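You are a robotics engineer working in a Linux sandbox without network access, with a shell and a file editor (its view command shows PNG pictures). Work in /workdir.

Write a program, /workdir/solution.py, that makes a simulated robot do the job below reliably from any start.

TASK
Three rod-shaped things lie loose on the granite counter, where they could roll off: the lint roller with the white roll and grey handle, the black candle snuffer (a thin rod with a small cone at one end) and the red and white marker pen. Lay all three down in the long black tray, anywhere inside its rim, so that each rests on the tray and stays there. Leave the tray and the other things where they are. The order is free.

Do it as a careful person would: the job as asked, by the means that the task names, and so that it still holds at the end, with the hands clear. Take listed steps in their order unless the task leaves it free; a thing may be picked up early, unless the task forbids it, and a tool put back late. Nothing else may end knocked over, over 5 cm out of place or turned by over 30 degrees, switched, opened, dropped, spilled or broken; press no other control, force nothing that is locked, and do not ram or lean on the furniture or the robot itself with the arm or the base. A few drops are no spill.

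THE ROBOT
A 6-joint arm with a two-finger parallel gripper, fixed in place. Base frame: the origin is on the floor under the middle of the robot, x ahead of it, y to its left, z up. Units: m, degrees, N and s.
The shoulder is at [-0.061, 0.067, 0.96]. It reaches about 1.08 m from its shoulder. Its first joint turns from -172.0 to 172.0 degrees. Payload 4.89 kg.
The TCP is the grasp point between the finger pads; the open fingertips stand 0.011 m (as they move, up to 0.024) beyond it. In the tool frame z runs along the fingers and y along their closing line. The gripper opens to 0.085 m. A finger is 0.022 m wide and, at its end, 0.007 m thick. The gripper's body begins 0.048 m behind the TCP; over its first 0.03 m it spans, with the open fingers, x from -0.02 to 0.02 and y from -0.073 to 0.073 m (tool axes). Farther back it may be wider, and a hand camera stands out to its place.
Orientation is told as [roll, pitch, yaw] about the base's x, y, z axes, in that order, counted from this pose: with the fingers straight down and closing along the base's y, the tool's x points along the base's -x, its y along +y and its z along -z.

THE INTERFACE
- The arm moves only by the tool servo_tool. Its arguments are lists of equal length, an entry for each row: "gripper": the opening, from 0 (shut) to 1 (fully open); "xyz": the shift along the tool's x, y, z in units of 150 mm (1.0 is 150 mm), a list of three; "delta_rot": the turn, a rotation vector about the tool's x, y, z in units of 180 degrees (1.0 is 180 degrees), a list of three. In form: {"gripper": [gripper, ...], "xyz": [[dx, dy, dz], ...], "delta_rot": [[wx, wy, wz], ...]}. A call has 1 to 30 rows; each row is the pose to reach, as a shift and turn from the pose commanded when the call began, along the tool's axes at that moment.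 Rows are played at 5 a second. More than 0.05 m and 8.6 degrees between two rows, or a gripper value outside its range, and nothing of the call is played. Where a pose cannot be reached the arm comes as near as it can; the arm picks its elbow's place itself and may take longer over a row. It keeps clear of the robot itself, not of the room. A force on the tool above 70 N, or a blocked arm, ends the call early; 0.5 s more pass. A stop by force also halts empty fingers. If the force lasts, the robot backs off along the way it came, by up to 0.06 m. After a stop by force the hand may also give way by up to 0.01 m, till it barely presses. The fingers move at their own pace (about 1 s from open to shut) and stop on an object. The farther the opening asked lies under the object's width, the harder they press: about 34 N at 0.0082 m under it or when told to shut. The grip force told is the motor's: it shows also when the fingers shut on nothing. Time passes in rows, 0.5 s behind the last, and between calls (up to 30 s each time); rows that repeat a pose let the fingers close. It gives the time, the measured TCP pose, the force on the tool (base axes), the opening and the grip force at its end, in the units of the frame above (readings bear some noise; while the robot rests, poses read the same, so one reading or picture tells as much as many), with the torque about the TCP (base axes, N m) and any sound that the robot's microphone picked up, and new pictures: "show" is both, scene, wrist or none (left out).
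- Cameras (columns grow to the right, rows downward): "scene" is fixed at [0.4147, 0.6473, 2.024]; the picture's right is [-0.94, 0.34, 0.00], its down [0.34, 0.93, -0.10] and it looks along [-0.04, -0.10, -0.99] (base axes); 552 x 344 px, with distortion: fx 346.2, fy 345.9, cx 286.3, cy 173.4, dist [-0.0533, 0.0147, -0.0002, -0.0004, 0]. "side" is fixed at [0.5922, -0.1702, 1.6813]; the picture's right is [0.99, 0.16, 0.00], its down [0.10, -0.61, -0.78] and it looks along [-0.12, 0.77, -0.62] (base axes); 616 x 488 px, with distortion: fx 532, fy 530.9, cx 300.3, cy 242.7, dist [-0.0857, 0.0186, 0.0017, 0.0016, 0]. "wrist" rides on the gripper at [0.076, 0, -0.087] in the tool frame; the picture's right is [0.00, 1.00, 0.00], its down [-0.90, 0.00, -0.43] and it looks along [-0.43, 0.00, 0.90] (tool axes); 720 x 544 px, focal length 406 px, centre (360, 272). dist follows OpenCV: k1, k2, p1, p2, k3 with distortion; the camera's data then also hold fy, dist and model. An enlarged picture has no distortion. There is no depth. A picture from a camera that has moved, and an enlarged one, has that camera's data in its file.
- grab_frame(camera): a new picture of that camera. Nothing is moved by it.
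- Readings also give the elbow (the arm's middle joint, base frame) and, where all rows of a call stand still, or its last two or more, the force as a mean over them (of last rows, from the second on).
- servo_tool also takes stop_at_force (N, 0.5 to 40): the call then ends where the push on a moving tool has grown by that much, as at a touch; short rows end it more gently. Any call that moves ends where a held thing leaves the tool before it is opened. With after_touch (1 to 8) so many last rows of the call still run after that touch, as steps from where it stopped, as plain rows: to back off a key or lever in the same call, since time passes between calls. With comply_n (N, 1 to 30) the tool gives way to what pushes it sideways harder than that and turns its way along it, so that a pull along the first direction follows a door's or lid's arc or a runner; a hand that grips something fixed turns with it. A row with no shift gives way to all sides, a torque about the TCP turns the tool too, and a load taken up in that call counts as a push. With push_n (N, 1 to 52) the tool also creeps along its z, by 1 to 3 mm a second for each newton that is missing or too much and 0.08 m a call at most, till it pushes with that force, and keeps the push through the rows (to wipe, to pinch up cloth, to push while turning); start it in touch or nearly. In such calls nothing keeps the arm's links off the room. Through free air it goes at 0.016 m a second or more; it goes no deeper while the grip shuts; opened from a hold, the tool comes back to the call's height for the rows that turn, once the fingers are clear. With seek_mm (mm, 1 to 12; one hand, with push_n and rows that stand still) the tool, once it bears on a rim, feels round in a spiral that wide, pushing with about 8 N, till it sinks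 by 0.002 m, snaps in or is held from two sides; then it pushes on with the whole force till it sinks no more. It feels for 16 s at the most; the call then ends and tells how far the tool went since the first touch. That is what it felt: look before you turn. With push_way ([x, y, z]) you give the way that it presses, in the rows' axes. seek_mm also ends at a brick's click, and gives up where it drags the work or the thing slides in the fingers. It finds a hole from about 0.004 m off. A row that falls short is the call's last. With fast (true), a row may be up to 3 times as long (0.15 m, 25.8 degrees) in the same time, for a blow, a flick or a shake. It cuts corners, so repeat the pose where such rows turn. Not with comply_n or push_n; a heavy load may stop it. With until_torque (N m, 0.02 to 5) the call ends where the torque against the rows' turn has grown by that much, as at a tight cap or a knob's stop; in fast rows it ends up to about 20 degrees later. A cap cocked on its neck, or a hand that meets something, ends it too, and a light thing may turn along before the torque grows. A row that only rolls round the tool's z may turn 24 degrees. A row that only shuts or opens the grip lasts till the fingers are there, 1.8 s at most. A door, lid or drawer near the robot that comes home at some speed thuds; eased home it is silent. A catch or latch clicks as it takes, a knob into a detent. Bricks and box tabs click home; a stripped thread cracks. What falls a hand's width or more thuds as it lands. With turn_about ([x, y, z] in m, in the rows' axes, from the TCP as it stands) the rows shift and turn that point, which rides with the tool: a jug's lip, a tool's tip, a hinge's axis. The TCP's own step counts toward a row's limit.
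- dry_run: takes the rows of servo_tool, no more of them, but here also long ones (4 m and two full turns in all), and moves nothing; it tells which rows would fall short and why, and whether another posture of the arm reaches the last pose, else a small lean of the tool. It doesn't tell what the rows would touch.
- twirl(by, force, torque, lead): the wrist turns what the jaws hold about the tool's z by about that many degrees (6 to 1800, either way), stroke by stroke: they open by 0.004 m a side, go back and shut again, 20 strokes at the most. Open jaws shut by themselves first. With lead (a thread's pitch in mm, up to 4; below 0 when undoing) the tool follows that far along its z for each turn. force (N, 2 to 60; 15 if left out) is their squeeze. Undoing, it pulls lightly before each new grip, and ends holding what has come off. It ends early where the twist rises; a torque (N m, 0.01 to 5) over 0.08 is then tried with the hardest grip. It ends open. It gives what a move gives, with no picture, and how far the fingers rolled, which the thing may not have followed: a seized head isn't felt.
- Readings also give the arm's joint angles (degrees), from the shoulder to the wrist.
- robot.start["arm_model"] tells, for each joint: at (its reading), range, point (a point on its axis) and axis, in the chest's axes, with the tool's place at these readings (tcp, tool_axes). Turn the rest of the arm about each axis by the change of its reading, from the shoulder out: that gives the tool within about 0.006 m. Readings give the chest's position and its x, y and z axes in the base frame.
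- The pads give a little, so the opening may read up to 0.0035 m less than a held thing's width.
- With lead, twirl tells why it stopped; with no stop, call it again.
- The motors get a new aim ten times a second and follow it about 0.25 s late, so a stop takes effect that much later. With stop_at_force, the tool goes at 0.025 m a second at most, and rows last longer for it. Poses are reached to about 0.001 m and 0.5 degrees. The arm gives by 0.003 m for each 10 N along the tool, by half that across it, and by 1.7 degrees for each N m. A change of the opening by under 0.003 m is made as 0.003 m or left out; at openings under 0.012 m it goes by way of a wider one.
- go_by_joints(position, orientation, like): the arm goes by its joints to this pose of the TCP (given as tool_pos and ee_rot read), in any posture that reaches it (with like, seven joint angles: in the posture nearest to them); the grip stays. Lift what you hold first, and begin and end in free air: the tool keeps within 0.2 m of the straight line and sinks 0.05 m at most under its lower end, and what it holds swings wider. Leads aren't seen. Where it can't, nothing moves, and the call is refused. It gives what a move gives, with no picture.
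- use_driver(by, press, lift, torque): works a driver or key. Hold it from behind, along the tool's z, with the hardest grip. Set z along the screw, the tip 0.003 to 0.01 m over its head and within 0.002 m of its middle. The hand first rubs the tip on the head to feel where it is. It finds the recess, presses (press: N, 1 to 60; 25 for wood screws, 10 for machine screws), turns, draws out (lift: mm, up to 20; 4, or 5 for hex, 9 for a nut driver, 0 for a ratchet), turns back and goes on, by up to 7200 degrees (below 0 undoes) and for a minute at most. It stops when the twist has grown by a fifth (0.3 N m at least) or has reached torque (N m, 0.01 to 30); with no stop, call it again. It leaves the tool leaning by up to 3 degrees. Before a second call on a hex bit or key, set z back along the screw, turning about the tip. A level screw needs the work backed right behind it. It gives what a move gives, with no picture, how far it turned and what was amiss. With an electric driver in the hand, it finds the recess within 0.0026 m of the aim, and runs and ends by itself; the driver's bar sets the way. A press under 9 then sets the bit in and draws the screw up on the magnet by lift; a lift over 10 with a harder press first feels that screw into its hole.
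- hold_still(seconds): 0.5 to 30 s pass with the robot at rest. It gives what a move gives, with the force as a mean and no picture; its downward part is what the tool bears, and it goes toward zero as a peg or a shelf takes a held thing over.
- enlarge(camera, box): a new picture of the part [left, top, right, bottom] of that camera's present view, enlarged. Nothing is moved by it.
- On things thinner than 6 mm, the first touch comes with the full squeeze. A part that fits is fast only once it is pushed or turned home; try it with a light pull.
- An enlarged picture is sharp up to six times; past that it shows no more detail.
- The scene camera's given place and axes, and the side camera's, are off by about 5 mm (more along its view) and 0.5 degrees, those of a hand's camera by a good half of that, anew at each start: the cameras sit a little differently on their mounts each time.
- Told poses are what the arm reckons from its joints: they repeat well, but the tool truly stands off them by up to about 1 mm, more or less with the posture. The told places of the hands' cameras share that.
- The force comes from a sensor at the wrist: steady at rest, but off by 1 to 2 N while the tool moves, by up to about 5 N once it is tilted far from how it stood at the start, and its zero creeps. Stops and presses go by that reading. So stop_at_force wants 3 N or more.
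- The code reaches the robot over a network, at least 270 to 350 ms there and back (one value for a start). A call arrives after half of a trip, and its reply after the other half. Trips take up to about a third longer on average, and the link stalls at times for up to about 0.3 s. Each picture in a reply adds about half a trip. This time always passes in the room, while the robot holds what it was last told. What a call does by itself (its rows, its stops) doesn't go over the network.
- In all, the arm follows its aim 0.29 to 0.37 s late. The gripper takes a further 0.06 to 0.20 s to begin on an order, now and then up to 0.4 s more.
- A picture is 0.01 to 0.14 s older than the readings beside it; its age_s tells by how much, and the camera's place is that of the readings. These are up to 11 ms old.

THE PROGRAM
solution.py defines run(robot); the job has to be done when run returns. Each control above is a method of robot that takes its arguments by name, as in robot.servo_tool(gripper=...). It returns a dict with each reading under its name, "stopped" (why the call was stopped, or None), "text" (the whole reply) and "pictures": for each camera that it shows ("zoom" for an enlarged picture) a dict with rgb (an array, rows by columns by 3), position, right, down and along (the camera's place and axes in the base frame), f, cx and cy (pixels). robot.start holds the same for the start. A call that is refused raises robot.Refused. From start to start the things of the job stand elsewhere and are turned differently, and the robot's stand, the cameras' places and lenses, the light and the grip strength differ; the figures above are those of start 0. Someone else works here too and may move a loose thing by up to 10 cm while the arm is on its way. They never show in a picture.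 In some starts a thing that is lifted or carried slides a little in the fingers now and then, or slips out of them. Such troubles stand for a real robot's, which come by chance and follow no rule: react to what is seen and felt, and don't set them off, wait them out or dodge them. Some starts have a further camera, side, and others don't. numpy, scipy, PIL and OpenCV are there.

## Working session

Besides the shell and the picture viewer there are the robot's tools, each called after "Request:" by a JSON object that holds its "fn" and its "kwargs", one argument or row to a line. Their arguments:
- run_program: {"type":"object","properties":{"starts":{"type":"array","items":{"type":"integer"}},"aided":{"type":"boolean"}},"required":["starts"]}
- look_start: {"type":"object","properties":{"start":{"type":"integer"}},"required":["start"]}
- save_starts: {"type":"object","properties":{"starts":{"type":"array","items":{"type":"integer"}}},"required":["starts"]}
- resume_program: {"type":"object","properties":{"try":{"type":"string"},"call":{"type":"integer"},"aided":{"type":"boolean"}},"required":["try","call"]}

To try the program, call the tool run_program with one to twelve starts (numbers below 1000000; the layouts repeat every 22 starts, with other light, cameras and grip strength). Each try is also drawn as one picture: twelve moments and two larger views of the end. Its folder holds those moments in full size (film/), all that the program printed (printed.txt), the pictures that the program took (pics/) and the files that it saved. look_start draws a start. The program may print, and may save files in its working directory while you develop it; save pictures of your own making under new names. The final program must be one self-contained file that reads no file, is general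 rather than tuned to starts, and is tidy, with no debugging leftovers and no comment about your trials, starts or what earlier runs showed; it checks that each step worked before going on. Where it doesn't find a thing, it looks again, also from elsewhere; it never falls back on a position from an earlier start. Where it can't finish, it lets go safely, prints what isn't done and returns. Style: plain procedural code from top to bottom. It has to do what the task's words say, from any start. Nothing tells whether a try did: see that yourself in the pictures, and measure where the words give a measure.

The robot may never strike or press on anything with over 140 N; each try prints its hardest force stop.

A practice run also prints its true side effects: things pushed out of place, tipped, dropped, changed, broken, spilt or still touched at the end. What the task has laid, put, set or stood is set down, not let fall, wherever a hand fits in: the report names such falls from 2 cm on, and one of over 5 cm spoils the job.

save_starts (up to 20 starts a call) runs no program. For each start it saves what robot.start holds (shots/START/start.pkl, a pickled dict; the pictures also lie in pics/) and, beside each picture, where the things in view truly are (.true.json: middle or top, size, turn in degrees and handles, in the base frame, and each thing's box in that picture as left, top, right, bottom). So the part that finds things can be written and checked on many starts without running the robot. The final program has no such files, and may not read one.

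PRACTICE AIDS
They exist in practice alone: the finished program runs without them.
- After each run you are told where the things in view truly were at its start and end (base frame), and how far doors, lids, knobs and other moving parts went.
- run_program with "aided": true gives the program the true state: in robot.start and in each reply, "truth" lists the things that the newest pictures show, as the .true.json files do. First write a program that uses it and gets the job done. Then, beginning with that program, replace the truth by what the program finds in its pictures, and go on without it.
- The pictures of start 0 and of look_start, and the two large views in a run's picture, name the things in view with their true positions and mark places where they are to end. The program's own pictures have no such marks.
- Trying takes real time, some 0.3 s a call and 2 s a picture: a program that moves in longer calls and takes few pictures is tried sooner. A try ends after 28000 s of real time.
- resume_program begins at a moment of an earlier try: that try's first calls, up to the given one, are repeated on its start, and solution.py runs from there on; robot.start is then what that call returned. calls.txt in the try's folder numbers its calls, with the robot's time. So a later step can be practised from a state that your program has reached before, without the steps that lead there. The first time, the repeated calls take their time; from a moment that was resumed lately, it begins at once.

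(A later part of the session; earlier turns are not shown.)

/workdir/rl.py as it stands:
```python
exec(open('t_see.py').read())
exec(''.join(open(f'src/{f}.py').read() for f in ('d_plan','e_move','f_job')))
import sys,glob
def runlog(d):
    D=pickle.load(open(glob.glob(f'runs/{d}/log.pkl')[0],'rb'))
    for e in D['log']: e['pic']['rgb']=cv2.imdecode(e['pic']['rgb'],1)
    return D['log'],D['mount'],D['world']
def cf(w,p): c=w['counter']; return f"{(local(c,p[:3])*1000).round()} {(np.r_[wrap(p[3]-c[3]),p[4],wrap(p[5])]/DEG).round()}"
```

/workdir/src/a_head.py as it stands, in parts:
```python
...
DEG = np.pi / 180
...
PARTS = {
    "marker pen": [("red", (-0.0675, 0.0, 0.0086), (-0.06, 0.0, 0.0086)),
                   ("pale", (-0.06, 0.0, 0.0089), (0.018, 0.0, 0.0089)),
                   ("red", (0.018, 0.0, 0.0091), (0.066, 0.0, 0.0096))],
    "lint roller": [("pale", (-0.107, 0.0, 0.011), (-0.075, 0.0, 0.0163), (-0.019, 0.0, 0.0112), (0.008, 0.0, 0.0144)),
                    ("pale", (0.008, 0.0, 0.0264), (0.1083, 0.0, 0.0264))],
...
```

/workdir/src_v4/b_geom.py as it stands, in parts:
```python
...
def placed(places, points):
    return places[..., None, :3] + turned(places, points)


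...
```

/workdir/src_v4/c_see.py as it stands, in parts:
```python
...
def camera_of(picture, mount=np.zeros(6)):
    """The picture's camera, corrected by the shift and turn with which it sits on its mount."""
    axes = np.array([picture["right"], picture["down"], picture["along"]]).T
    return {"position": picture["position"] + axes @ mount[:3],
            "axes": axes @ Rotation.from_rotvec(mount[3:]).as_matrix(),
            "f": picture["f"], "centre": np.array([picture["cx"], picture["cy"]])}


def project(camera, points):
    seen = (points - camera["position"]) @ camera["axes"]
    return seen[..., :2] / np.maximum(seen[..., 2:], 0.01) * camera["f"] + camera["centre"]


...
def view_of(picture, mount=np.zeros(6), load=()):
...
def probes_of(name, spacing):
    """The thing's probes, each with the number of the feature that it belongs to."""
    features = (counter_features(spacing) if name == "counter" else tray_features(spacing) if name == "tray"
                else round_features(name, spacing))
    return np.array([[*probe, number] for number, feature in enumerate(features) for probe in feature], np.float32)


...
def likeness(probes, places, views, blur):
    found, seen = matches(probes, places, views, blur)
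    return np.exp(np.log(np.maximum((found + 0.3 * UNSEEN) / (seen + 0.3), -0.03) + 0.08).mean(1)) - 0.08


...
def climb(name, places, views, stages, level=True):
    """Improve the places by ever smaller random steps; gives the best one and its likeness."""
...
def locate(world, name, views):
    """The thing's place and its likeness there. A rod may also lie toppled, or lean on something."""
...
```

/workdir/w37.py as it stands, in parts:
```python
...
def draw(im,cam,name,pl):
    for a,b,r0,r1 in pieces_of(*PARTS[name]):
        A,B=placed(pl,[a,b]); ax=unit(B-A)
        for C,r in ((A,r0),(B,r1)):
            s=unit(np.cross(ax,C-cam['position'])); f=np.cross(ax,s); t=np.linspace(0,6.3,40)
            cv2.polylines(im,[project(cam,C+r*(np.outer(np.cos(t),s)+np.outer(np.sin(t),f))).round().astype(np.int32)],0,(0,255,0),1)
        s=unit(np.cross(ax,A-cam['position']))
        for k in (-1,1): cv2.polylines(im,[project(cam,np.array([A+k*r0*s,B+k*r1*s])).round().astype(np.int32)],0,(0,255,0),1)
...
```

```bash
cd /workdir && grep -v "^  *\[[0-9.]*\] unchanged.*True" runs/011_start31/trace.txt | sed 's/cook \[[^]]*\] \[[^]]*\]; peng \[[^]]*\] \[[^]]*\]; //' | cut -c1-260; grep -n "unchanged candle" runs/011_start31/trace.txt | cut -c1-220
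```

```text
 [20.9] survey  -> pics 0-5 tray [279.  74.   0.] [-0.  0.  0.]; mark [ 22. 138.   9.] [72.  0.  0.]; cand [-207.   63.   28.] [ -1. -13.   0.]; lint [-52. 133.  25.] [91.  0.  0.] scores cook 0.53 peng 0.42 tray 0.63 mark 0.75 cand 0.70 lint 0.65 | gap 0.085 
 [20.9] next_plan  -> marker pen c=6.5 grip [0.018  0.     0.1222 0.     0.0182] gap 0.035 pose [0.5908 0.5842 0.9611 0.4633 0.1222 0.    ] slot [ 0.1052 -0.018 ] h 0.040 | gap 0.085 F [-0.5, 0.1, 0.1] z 1.1942 cpu 2.5
  [45.5] unchanged marker pen -> False pic 6 cook 0.20/0.20 peng 0.20/0.20 tray 0.30/0.32 mark 0.12/0.38 | gap 0.0347 F [0.0, 0.1, 0.5] z 0.9611 cpu 0.4
 [52.4] take  -> False | gap 0.0846 F [0.6, 0.5, -0.2] z 1.0501 cpu 0.8
 [71.6] survey  -> pics 7-12 tray [279.  75.   0.] [0. 0. 0.]; mark [-3. 68.  9.] [71.  0.  0.]; cand [-208.   62.   28.] [  1. -13.   0.]; lint [-52. 133.  25.] [91.  0.  0.] scores cook 0.44 peng 0.40 tray 0.66 mark 0.69 cand 0.67 lint 0.65 | gap 0.0846 F [-
 [71.6] next_plan  -> marker pen c=7.4 grip [0.018  0.     0.2443 0.     0.0209] gap 0.035 pose [0.5251 0.549  0.9632 0.4534 0.2443 0.    ] slot [ 0.1052 -0.018 ] h 0.040 | gap 0.0846 F [-0.3, -0.2, -0.6] z 1.1929 cpu 2.1
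 [97.2] take  -> True | gap 0.0195 F [0.0, 0.7, 1.1] z 0.9632 cpu 1.4
      stopped: stopped in row 12: the force on the tool changed by as much  [0.6, -0.4, 1.1] short by [-0.0002 -0.0005 -0.0128]
  [111.7] set_down  -> True | gap 0.0191 F [0.6, -0.4, 1.1] z 0.968 cpu 0.0
 [117.8] lay  -> True | gap 0.085 F [0.4, 0.4, -0.1] z 1.0256 cpu 0.7
 [117.8] next_plan  -> candle snuffer c=4.1 grip [ 0.015   3.1416  0.     -0.1745  0.0059] gap 0.022 pose [ 0.3692  0.6756  0.9711  2.3711  0.     -0.1745] slot [0.0653 0.03  ] h 0.056 | gap 0.085 F [0.4, 0.4, -0.1] z 1.0256 cpu 0.9
 [140.5] take  -> True | gap 0.0047 F [0.2, 0.4, 0.8] z 0.9717 cpu 1.5
      stopped: stopped in row 8: the held thing left the tool; the commande [0.4, 0.5, 0.3] short by [ 0.0811 -0.0929 -0.0009]
 [152.7] lay  -> False | gap 0.085 F [0.4, 1.1, -0.1] z 1.1136 cpu 0.0
 [203.2] survey  -> pics 20-30 tray [279.  74.   0.] [-0.  0.  0.]; mark [382.  58.  13.] [7. 0. 0.]; cand [-104.   11.    8.] [-25.  -1. 100.]; lint [-52. 135.  25.] [92.  0.  0.] scores cook 0.44 peng 0.41 tray 0.63 mark 0.74 cand 0.69 cand 0.61 lint 0.66 | 
 [203.2] next_plan  -> candle snuffer c=19.4 grip [-0.01    3.1416  0.2443 -0.1745  0.0224] gap 0.014 pose [ 0.3978  0.5849  0.9636  1.9213  0.2443 -0.1745] slot [-0.0653  0.024 ] h 0.068 | gap 0.085 F [0.1, -0.6, -0.1] z 1.1046 cpu 0.7
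 [240.0] take  -> False | gap 0.085 F [0.7, 0.8, -0.2] z 1.0496 cpu 1.1
 [288.0] survey  -> pics 32-42 tray [279.  75.   0.] [0. 0. 0.]; mark [382.  58.  13.] [7. 0. 0.]; cand [-105.   11.    2.] [-23.   2. 121.]; lint [-52. 134.  25.] [92.  0.  0.] scores cook 0.45 peng 0.40 tray 0.66 mark 0.76 cand 0.65 cand 0.72 lint 0.67 | gap
 [288.0] next_plan  -> candle snuffer c=20.0 grip [-0.075   3.1416  0.      0.      0.0203] gap 0.026 pose [0.3661 0.6473 0.9595 1.9709 0.     0.    ] slot [-0.0653  0.024 ] h 0.072 | gap 0.085 F [-0.3, -0.9, 0.1] z 1.1049 cpu 0.4
 [319.7] take  -> False | gap 0.0846 F [0.0, -0.7, -0.3] z 1.049 cpu 0.9
 [369.5] survey  -> pics 44-54 tray [278.  75.   0.] [0. 0. 0.]; mark [382.  58.  13.] [7. 0. 0.]; cand [-105.   11.    3.] [-23.   3. 121.]; lint [-52. 135.  25.] [92.  0.  0.] scores cook 0.45 peng 0.41 tray 0.66 mark 0.75 cand 0.68 cand 0.72 lint 0.65 | gap
 [369.5] next_plan  -> candle snuffer c=20.2 grip [-0.035   0.      0.      0.      0.0205] gap 0.022 pose [ 0.382   0.6104  0.9594 -1.1931  0.      0.    ] slot [-0.0327 -0.012 ] h 0.071 | gap 0.0846 F [0.3, -0.9, -0.8] z 1.103 cpu 0.6
 [393.5] take  -> True | gap 0.0047 F [0.1, -0.5, 0.0] z 0.9595 cpu 1.3
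      stopped: stopped in row 13: the force on the tool changed by as much  [0.1, 0.1, 1.1] short by [ 0.0003 -0.0002 -0.0115]
  [411.8] set_down  -> True | gap 0.0047 F [0.1, 0.1, 1.1] z 0.9641 cpu 0.0
 [418.4] lay  -> True | gap 0.085 F [0.1, -0.3, -0.8] z 1.0523 cpu 0.8
 [418.4] next_plan  -> None | gap 0.085 F [0.1, -0.3, -0.8] z 1.0523 cpu 0.3
 [469.6] survey  -> pics 59-69 tray [279.  75.   0.] [0. 0. 0.]; mark [382.  59.  13.] [7. 0. 0.]; cand [246.  62.  10.] [  3.   2. 113.]; lint [-52. 135.  25.] [92.  0.  0.] scores cook 0.44 peng 0.40 tray 0.65 mark 0.73 cand 0.62 cand 0.65 lint 0.67 | gap 0.
 [469.6] next_plan  -> None | gap 0.085 F [0.4, -0.7, -0.2] z 1.1106 cpu 0.3
 [531.1] survey  -> pics 69-79 tray [278.  74.   0.] [0. 0. 0.]; mark [382.  58.  13.] [7. 0. 0.]; cand [246.  61.  12.] [  2.   1. 105.]; lint [-52. 134.  25.] [92.  0.  0.] scores cook 0.45 peng 0.41 tray 0.65 mark 0.74 cand 0.61 cand 0.64 lint 0.66 | gap 0.
 [531.1] next_plan  -> None | gap 0.085 F [0.6, -0.4, -0.1] z 1.1121 cpu 0.3
 [592.6] survey  -> pics 79-89 tray [279.  75.   0.] [0. 0. 0.]; mark [382.  58.  13.] [7. 0. 0.]; cand [247.  61.  10.] [  3.   2. 110.]; lint [-52. 135.  25.] [92.  0.  0.] scores cook 0.46 peng 0.40 tray 0.64 mark 0.73 cand 0.61 cand 0.66 lint 0.68 | gap 0.
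 [592.6] next_plan  -> marker pen c=53.8 grip [0.     3.1416 0.     0.     0.0164] gap 0.026 pose [0.7725 0.2667 0.9634 2.4738 0.     0.    ] slot [-0.1053  0.018 ] h 0.036 | gap 0.085 F [0.9, -1.1, -0.1] z 1.1123 cpu 0.6
 [621.2] take  -> True | gap 0.0164 F [-0.1, 0.6, -0.1] z 0.9631 cpu 1.3
      stopped: stopped in row 11: the force on the tool changed by as much  [-0.3, 0.2, 0.9] short by [ 0.0002 -0.0002 -0.0133]
  [637.9] set_down  -> True | gap 0.0164 F [-0.3, 0.2, 0.9] z 0.9647 cpu 0.0
 [644.8] lay  -> True | gap 0.0846 F [0.4, 0.2, -0.1] z 1.0548 cpu 0.8
 [644.8] next_plan  -> candle snuffer c=12.1 grip [0.015  0.     0.     0.     0.0198] gap 0.022 pose [ 0.6898  0.3549  0.9634 -0.7261  0.      0.    ] slot [ 0.0653 -0.024 ] h 0.035 | gap 0.0846 F [0.4, 0.2, -0.1] z 1.0548 cpu 0.5
 [663.9] take  -> True | gap 0.0047 F [-0.2, 0.4, 0.1] z 0.9638 cpu 1.3
      stopped: stopped in row 12: the force on the tool changed by as much  [0.3, 0.0, 0.3] short by [ 0.0002  0.0001 -0.0131]
  [676.1] set_down  -> True | gap 0.0047 F [0.3, 0.0, 0.3] z 0.9634 cpu 0.0
 [683.1] lay  -> True | gap 0.085 F [-0.2, -0.4, -0.5] z 1.0532 cpu 0.8
 [683.1] next_plan  -> lint roller c=6.2 grip [ 0.03    0.      0.2443 -0.1745  0.005 ] gap 0.070 pose [ 0.5405  0.6482  0.9643  0.8178  0.2443 -0.1745] slot [ 0.    -0.006] h 0.041 | gap 0.085 F [-0.2, -0.4, -0.5] z 1.0532 cpu 0.3
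 [700.5] take  -> True | gap 0.0515 F [0.4, 0.1, 0.2] z 0.9641 cpu 1.5
      stopped: stopped in row 6: the force on the tool changed by as much a [-0.3, -0.3, 1.2] short by [-0.0006 -0.0001 -0.0179]
  [716.0] set_down  -> True | gap 0.0511 F [-0.3, -0.3, 1.2] z 0.9743 cpu 0.0
 [722.2] lay  -> True | gap 0.085 F [-0.2, -0.6, -0.7] z 1.0629 cpu 0.7
 [722.2] next_plan  -> None | gap 0.085 F [-0.2, -0.6, -0.7] z 1.0629 cpu 0.0
 [769.1] survey  -> pics 104-113 tray [279.  75.   0.] [0. 0. 0.]; mark [173.  92.  13.] [6. 0. 0.]; cand [344.  49.  13.] [  6.   0. 106.]; lint [278.  70.  29.] [6. 0. 0.] scores cook 0.45 peng 0.40 tray 0.67 mark 0.73 cand 0.56 cand 0.61 lint 0.66 | gap 0.0
 [769.1] next_plan  -> None | gap 0.085 F [-0.1, -0.7, 0.7] z 1.1194 cpu 0.0
18:  [129.6] unchanged candle snuffer -> True pic 17 cook 0.37/0.39 peng 0.20/0.20 tray 0.20/0.20 mark 0.20/0.20 cand 0.53/0.53 lint 0.20/0.25 | gap 0.085 F [0.8, 0.9, 0.0] z 1.0591 cpu 0.4
19:  [137.7] unchanged candle snuffer -> True pic 18 cook 0.20/0.24 peng 0.20/0.20 tray 0.20/0.20 mark 0.20/0.20 cand 0.50/0.42 lint 0.20/0.21 | gap 0.0215 F [0.2, 0.3, 0.8] z 0.9716 cpu 0.5
20:  [140.5] unchanged candle snuffer -> True pic 19 cook 0.20/0.24 peng 0.20/0.20 tray 0.20/0.20 mark 0.20/0.20 cand 0.42/0.42 lint 0.20/0.20 | gap 0.0047 F [0.2, 0.4, 0.8] z 0.9717 cpu 0.5
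26:  [221.9] unchanged candle snuffer -> True pic 30 cook 0.36/0.36 peng 0.20/0.20 tray 0.20/0.26 mark 0.20/0.20 cand 0.54/0.54 lint 0.42/0.42 | gap 0.085 F [0.1, 1.4, 0.3] z 1.0493 cpu 0.5
27:  [230.4] unchanged candle snuffer -> True pic 31 cook 0.25/0.24 peng 0.20/0.20 tray 0.20/0.23 mark 0.20/0.20 cand 0.44/0.50 lint 0.23/0.25 | gap 0.0137 F [0.9, 0.9, 0.3] z 0.9631 cpu 0.5
31:  [301.8] unchanged candle snuffer -> True pic 42 cook 0.37/0.36 peng 0.20/0.20 tray 0.20/0.21 mark 0.20/0.20 cand 0.39/0.40 lint 0.36/0.36 | gap 0.085 F [0.0, 0.3, 0.3] z 1.0498 cpu 0.4
32:  [310.2] unchanged candle snuffer -> True pic 43 cook 0.25/0.25 peng 0.20/0.20 tray 0.20/0.20 mark 0.20/0.20 cand 0.39/0.38 lint 0.20/0.21 | gap 0.0265 F [0.1, 0.4, 0.0] z 0.9593 cpu 0.4
36:  [382.6] unchanged candle snuffer -> True pic 54 cook 0.20/0.20 peng 0.20/0.20 tray 0.26/0.31 mark 0.20/0.20 cand 0.61/0.60 lint 0.46/0.46 | gap 0.0846 F [-0.3, 0.1, 0.8] z 1.0486 cpu 0.4
37:  [390.8] unchanged candle snuffer -> True pic 55 cook 0.20/0.20 peng 0.20/0.20 tray 0.20/0.20 mark 0.20/0.20 cand 0.42/0.42 lint 0.21/0.25 | gap 0.0218 F [-0.1, -0.4, 0.2] z 0.9595 cpu 0.4
38:  [393.5] unchanged candle snuffer -> True pic 56 cook 0.20/0.20 peng 0.20/0.20 tray 0.20/0.20 mark 0.20/0.20 cand 0.39/0.39 lint 0.21/0.22 | gap 0.0047 F [0.1, -0.5, 0.0] z 0.9595 cpu 0.4
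43:  [418.4] unchanged candle snuffer -> True pic 58 cook 0.20/0.20 peng 0.21/0.21 tray 0.42/0.41 mark 0.61/0.60 cand 0.57/0.57 lint 0.20/0.24 | gap 0.085 F [0.1, -0.3, -0.8] z 1.0523 cpu 0.4
62:  [652.9] unchanged candle snuffer -> True pic 94 cook 0.20/0.20 peng 0.38/0.37 tray 0.48/0.48 mark 0.43/0.43 cand 0.56/0.56 lint 0.20/0.20 | gap 0.0846 F [0.0, -0.2, 0.0] z 1.053 cpu 0.4
63:  [660.9] unchanged candle snuffer -> True pic 95 cook 0.20/0.20 peng 0.22/0.23 tray 0.31/0.33 mark 0.37/0.37 cand 0.43/0.40 lint 0.20/0.20 | gap 0.0218 F [-0.3, 0.3, -0.1] z 0.9637 cpu 0.5
64:  [663.9] unchanged candle snuffer -> True pic 96 cook 0.20/0.20 peng 0.22/0.24 tray 0.32/0.32 mark 0.38/0.37 cand 0.35/0.34 lint 0.20/0.20 | gap 0.0047 F [-0.2, 0.4, 0.1] z 0.9638 cpu 0.4
69:  [683.1] unchanged candle snuffer -> True pic 98 cook 0.20/0.20 peng 0.23/0.25 tray 0.46/0.46 mark 0.20/0.21 cand 0.58/0.57 lint 0.20/0.20 | gap 0.085 F [-0.2, -0.4, -0.5] z 1.0532 cpu 0.5
```

View /workdir/runs/011_start31/film.png

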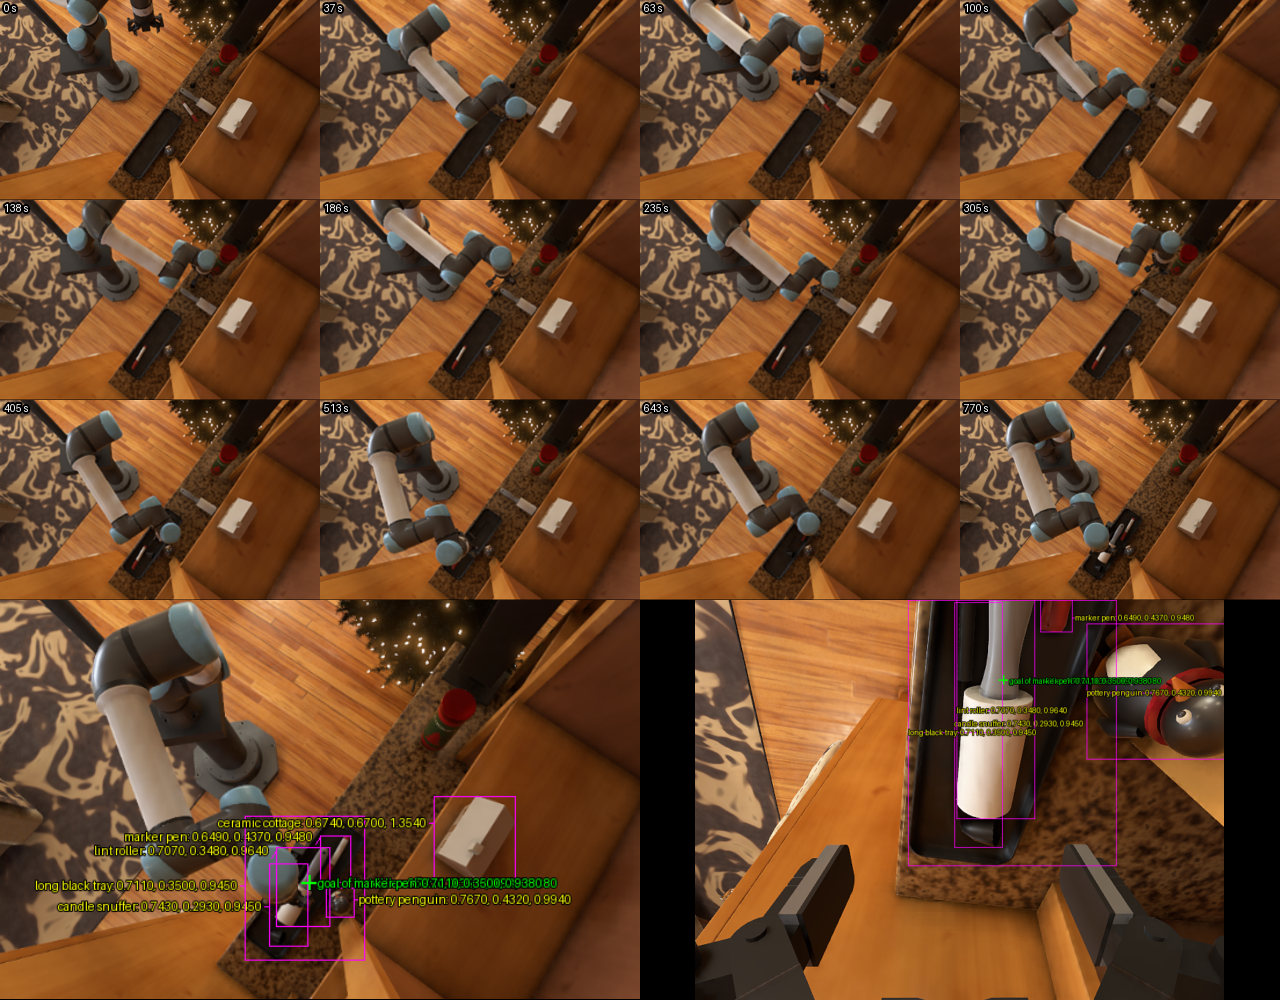

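```bash
cd /workdir && export OMP_NUM_THREADS=1 OPENBLAS_NUM_THREADS=1 && cat > w41.py <<'E'
__name__='x'
exec(open('w37.py').read())
L,m,w=runlog('011_start31')
name='candle snuffer'
ims=[]
for a,b in ((20,30),(32,42),(44,54),(59,69),(69,79),(79,89),(104,113)):
    V=[view_of(e['pic'],m) for e in L[a:b]]
    for k in (5,len(V)):
        pl,s=locate(w,name,V[:k]); print(a,k,cf(w,pl),round(s,2))
    pl,s=climb(name,pl[None],V,[(0.002,3),(0.001,3),(0.001,3),(0.0005,3)],level=False); print('   ',cf(w,pl),round(s,2))
    if a in (32,59):
        for e in L[a+5:b]:
            im=(255*(e['pic']['rgb']/255)**0.6).astype(np.uint8); cam=camera_of(e['pic'],m)
            im2=im.copy(); draw(im2,cam,name,pl)
            u,v=project(cam,placed(pl,[[0.08,0,-0.02]])[0]).astype(int)
            ims.append(np.vstack([cv2.resize(cv2.getRectSubPix(i,(150,150),(int(u),int(v))),None,fx=2,fy=2) for i in (im,im2)]))
cv2.imwrite('v/w41.png',np.vstack([np.hstack(ims[:5]),np.hstack(ims[5:10])])[...,::-1])
E
python w41.py
```

```text
20 5 [-105.   10.    9.] [-22.   6. 120.] 0.6
20 10 [-105.   11.    5.] [-24.   2. 118.] 0.69
    [-104.   12.    3.] [-23.   2. 120.] 0.69
32 5 [-105.   10.    3.] [-22.   3. 122.] 0.71
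32 10 [-105.   10.    3.] [-22.   2. 122.] 0.72
    [-105.   10.    3.] [-23.   2. 121.] 0.7
44 5 [-105.   10.    4.] [-23.   2. 120.] 0.7
44 10 [-105.    9.    9.] [-24.  -0. 101.] 0.61
    [-104.   10.    6.] [-23.   0. 105.] 0.61
59 5 [246.  63.   7.] [  4.   2. 115.] 0.67
59 10 [246.  60.  12.] [  2.  -1. 101.] 0.67
    [246.  62.  10.] [  2.   0. 109.] 0.65
69 5 [246.  61.  10.] [  2.   0. 108.] 0.67
69 10 [246.  61.  11.] [  2.   1. 108.] 0.69
    [246.  61.  10.] [  2.   0. 107.] 0.65
79 5 [246.  60.  12.] [  2.   0. 107.] 0.66
79 10 [246.  61.  10.] [  3.   1. 110.] 0.7
    [246.  62.   9.] [  3.   1. 112.] 0.67
104 5 [344.  51.   9.] [  6.   1. 112.] 0.63
104 9 [344.  50.  11.] [  6.   0. 107.] 0.65
    [344.  50.  11.] [  6.   1. 108.] 0.62
```

View /workdir/v/w41.png

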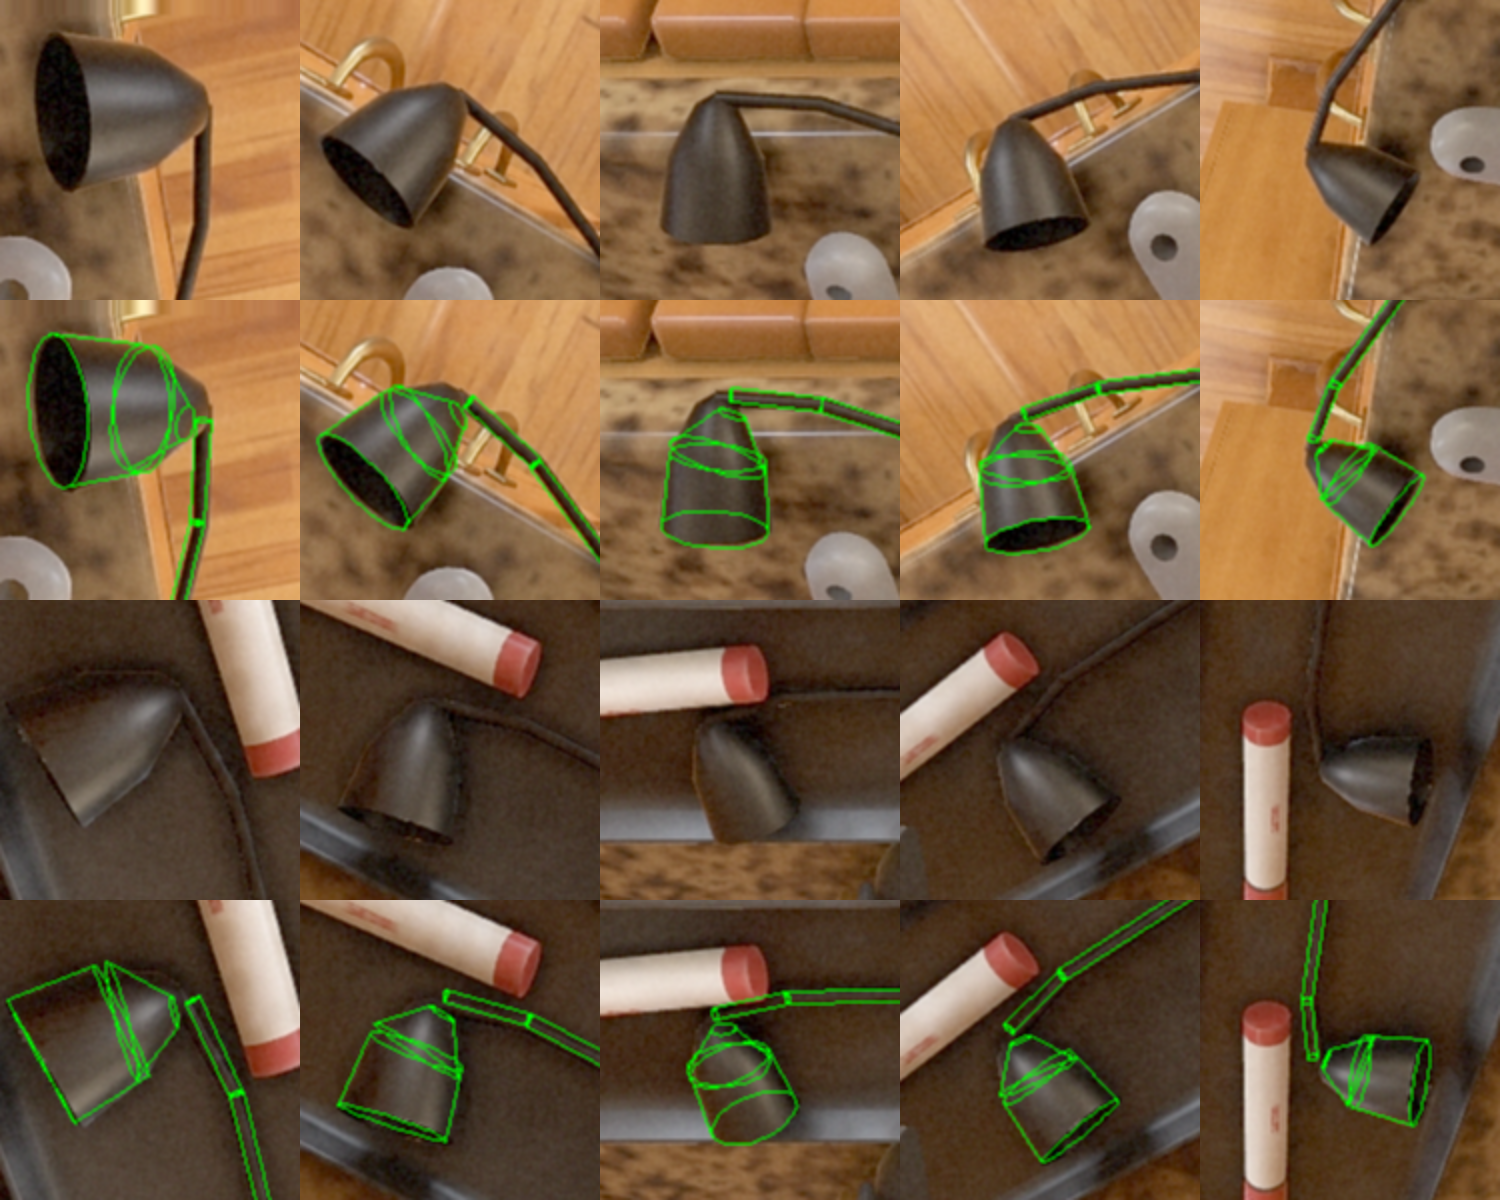

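```bash
cd /workdir && export OMP_NUM_THREADS=1 OPENBLAS_NUM_THREADS=1 && cat > w42.py <<'E'
__name__='x'
exec(open('w37.py').read())
name='candle snuffer'
sets=[]
for r in ['010_start1','010_start6','010_start8','011_start15','011_start17','011_start21']:
    L,m,w=runlog(r)
    idx=[i for i,e in enumerate(L) if e['tag']=='unchanged '+name][:2]
    V=[view_of(L[i]['pic'],m) for i in [0,1,2,3]+idx]
    for v in V: v['maps']=v['maps'][:3]
    sets.append([V,L[idx[0]]['world'][name],True])
L,m,w=runlog('011_start31')
for a,b in ((20,30),(32,42),(59,69),(79,89)):
    V=[view_of(e['pic'],m) for e in L[a:b]]
    pl,s=locate(w,name,V)
    for v in V: v['maps']=v['maps'][:3]
    sets.append([V,pl,False])
def total(refit=False):
    pr=probes_of(name,0.004); t=[]
    for s in sets:
        if refit: s[1],_=climb(name,s[1][None],s[0],[(0.001,1),(0.001,1),(0.0005,1),(0.0003,1)],level=s[2])
        t.append(likeness(pr,s[1][None],s[0],0.0004)[0]*(1 if s[2] else 1.5))
    return np.mean(t)/1.2
def build(q):
    d=np.array([-np.sin(12.6*DEG),-np.cos(12.6*DEG)]); rim=np.array([q[9],q[10]])
    cone=[(*(rim-s*d).round(4).tolist(),round(float(r),4)) for s,r in ((q[11],q[12]),(q[13],q[14]),(0,q[15]))]
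    return [("dark",(q[0],q[1],q[2]),(q[3],0,q[4])),("dark",(q[3],0,q[5]),(q[6],0,q[5]),(q[7],q[8],q[5])),("dark",*cone)]
q=np.array([-0.111,0.001,0.0055,-0.059,0.0057,0.002,0.0635,0.092,-0.0055,0.084,-0.046,0.04,0.005,0.026,0.013,0.016])
print('old',total(True))
PARTS[name]=build(q)
for it in range(5):
    best=total(True); print(it,round(best,3),q.round(4).tolist())
    for k in range(len(q)):
        for d in (-0.002,0.002,-0.001,0.001,-0.0004,0.0004):
            q2=q.copy(); q2[k]+=d; PARTS[name]=build(q2); t=total()
            if t>best+0.0005: best,q=t,q2
    PARTS[name]=build(q)
print(total(True),build(q.round(4).tolist()))
for s in sets[6:]: print(cf(w,s[1]))
E
python w42.py
```

```text
old 0.66025466
0 0.626 [-0.111, 0.001, 0.0055, -0.059, 0.0057, 0.002, 0.0635, 0.092, -0.0055, 0.084, -0.046, 0.04, 0.005, 0.026, 0.013, 0.016]
1 0.675 [-0.1106, 0.001, 0.0055, -0.059, 0.0057, 0.0, 0.0635, 0.092, -0.0055, 0.084, -0.0464, 0.038, 0.004, 0.026, 0.013, 0.0164]
2 0.676 [-0.1106, 0.001, 0.0055, -0.059, 0.0057, 0.0, 0.0635, 0.092, -0.0055, 0.084, -0.0464, 0.0356, 0.004, 0.026, 0.013, 0.0164]
3 0.683 [-0.1106, 0.001, 0.0055, -0.059, 0.0057, 0.0, 0.0645, 0.092, -0.0055, 0.084, -0.0464, 0.0336, 0.004, 0.026, 0.013, 0.0164]
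4 0.683 [-0.1106, 0.001, 0.0055, -0.059, 0.0057, 0.0, 0.0645, 0.092, -0.0055, 0.084, -0.0464, 0.0336, 0.004, 0.026, 0.013, 0.0164]
0.6835646 [('dark', (-0.1102, 0.001, 0.0055), (-0.059, 0, 0.0057)), ('dark', (-0.059, 0, 0.0), (0.0645, 0, 0.0), (0.092, -0.0055, 0.0)), ('dark', (0.0913, -0.0136, 0.004), (0.0897, -0.021, 0.013), (0.084, -0.0464, 0.0164))]
[-104.   12.    4.] [-23.   2. 119.]
[-104.   11.    4.] [-22.   2. 121.]
[246.  63.  10.] [  3.   1. 110.]
[246.  62.   9.] [  3.   1. 111.]
```

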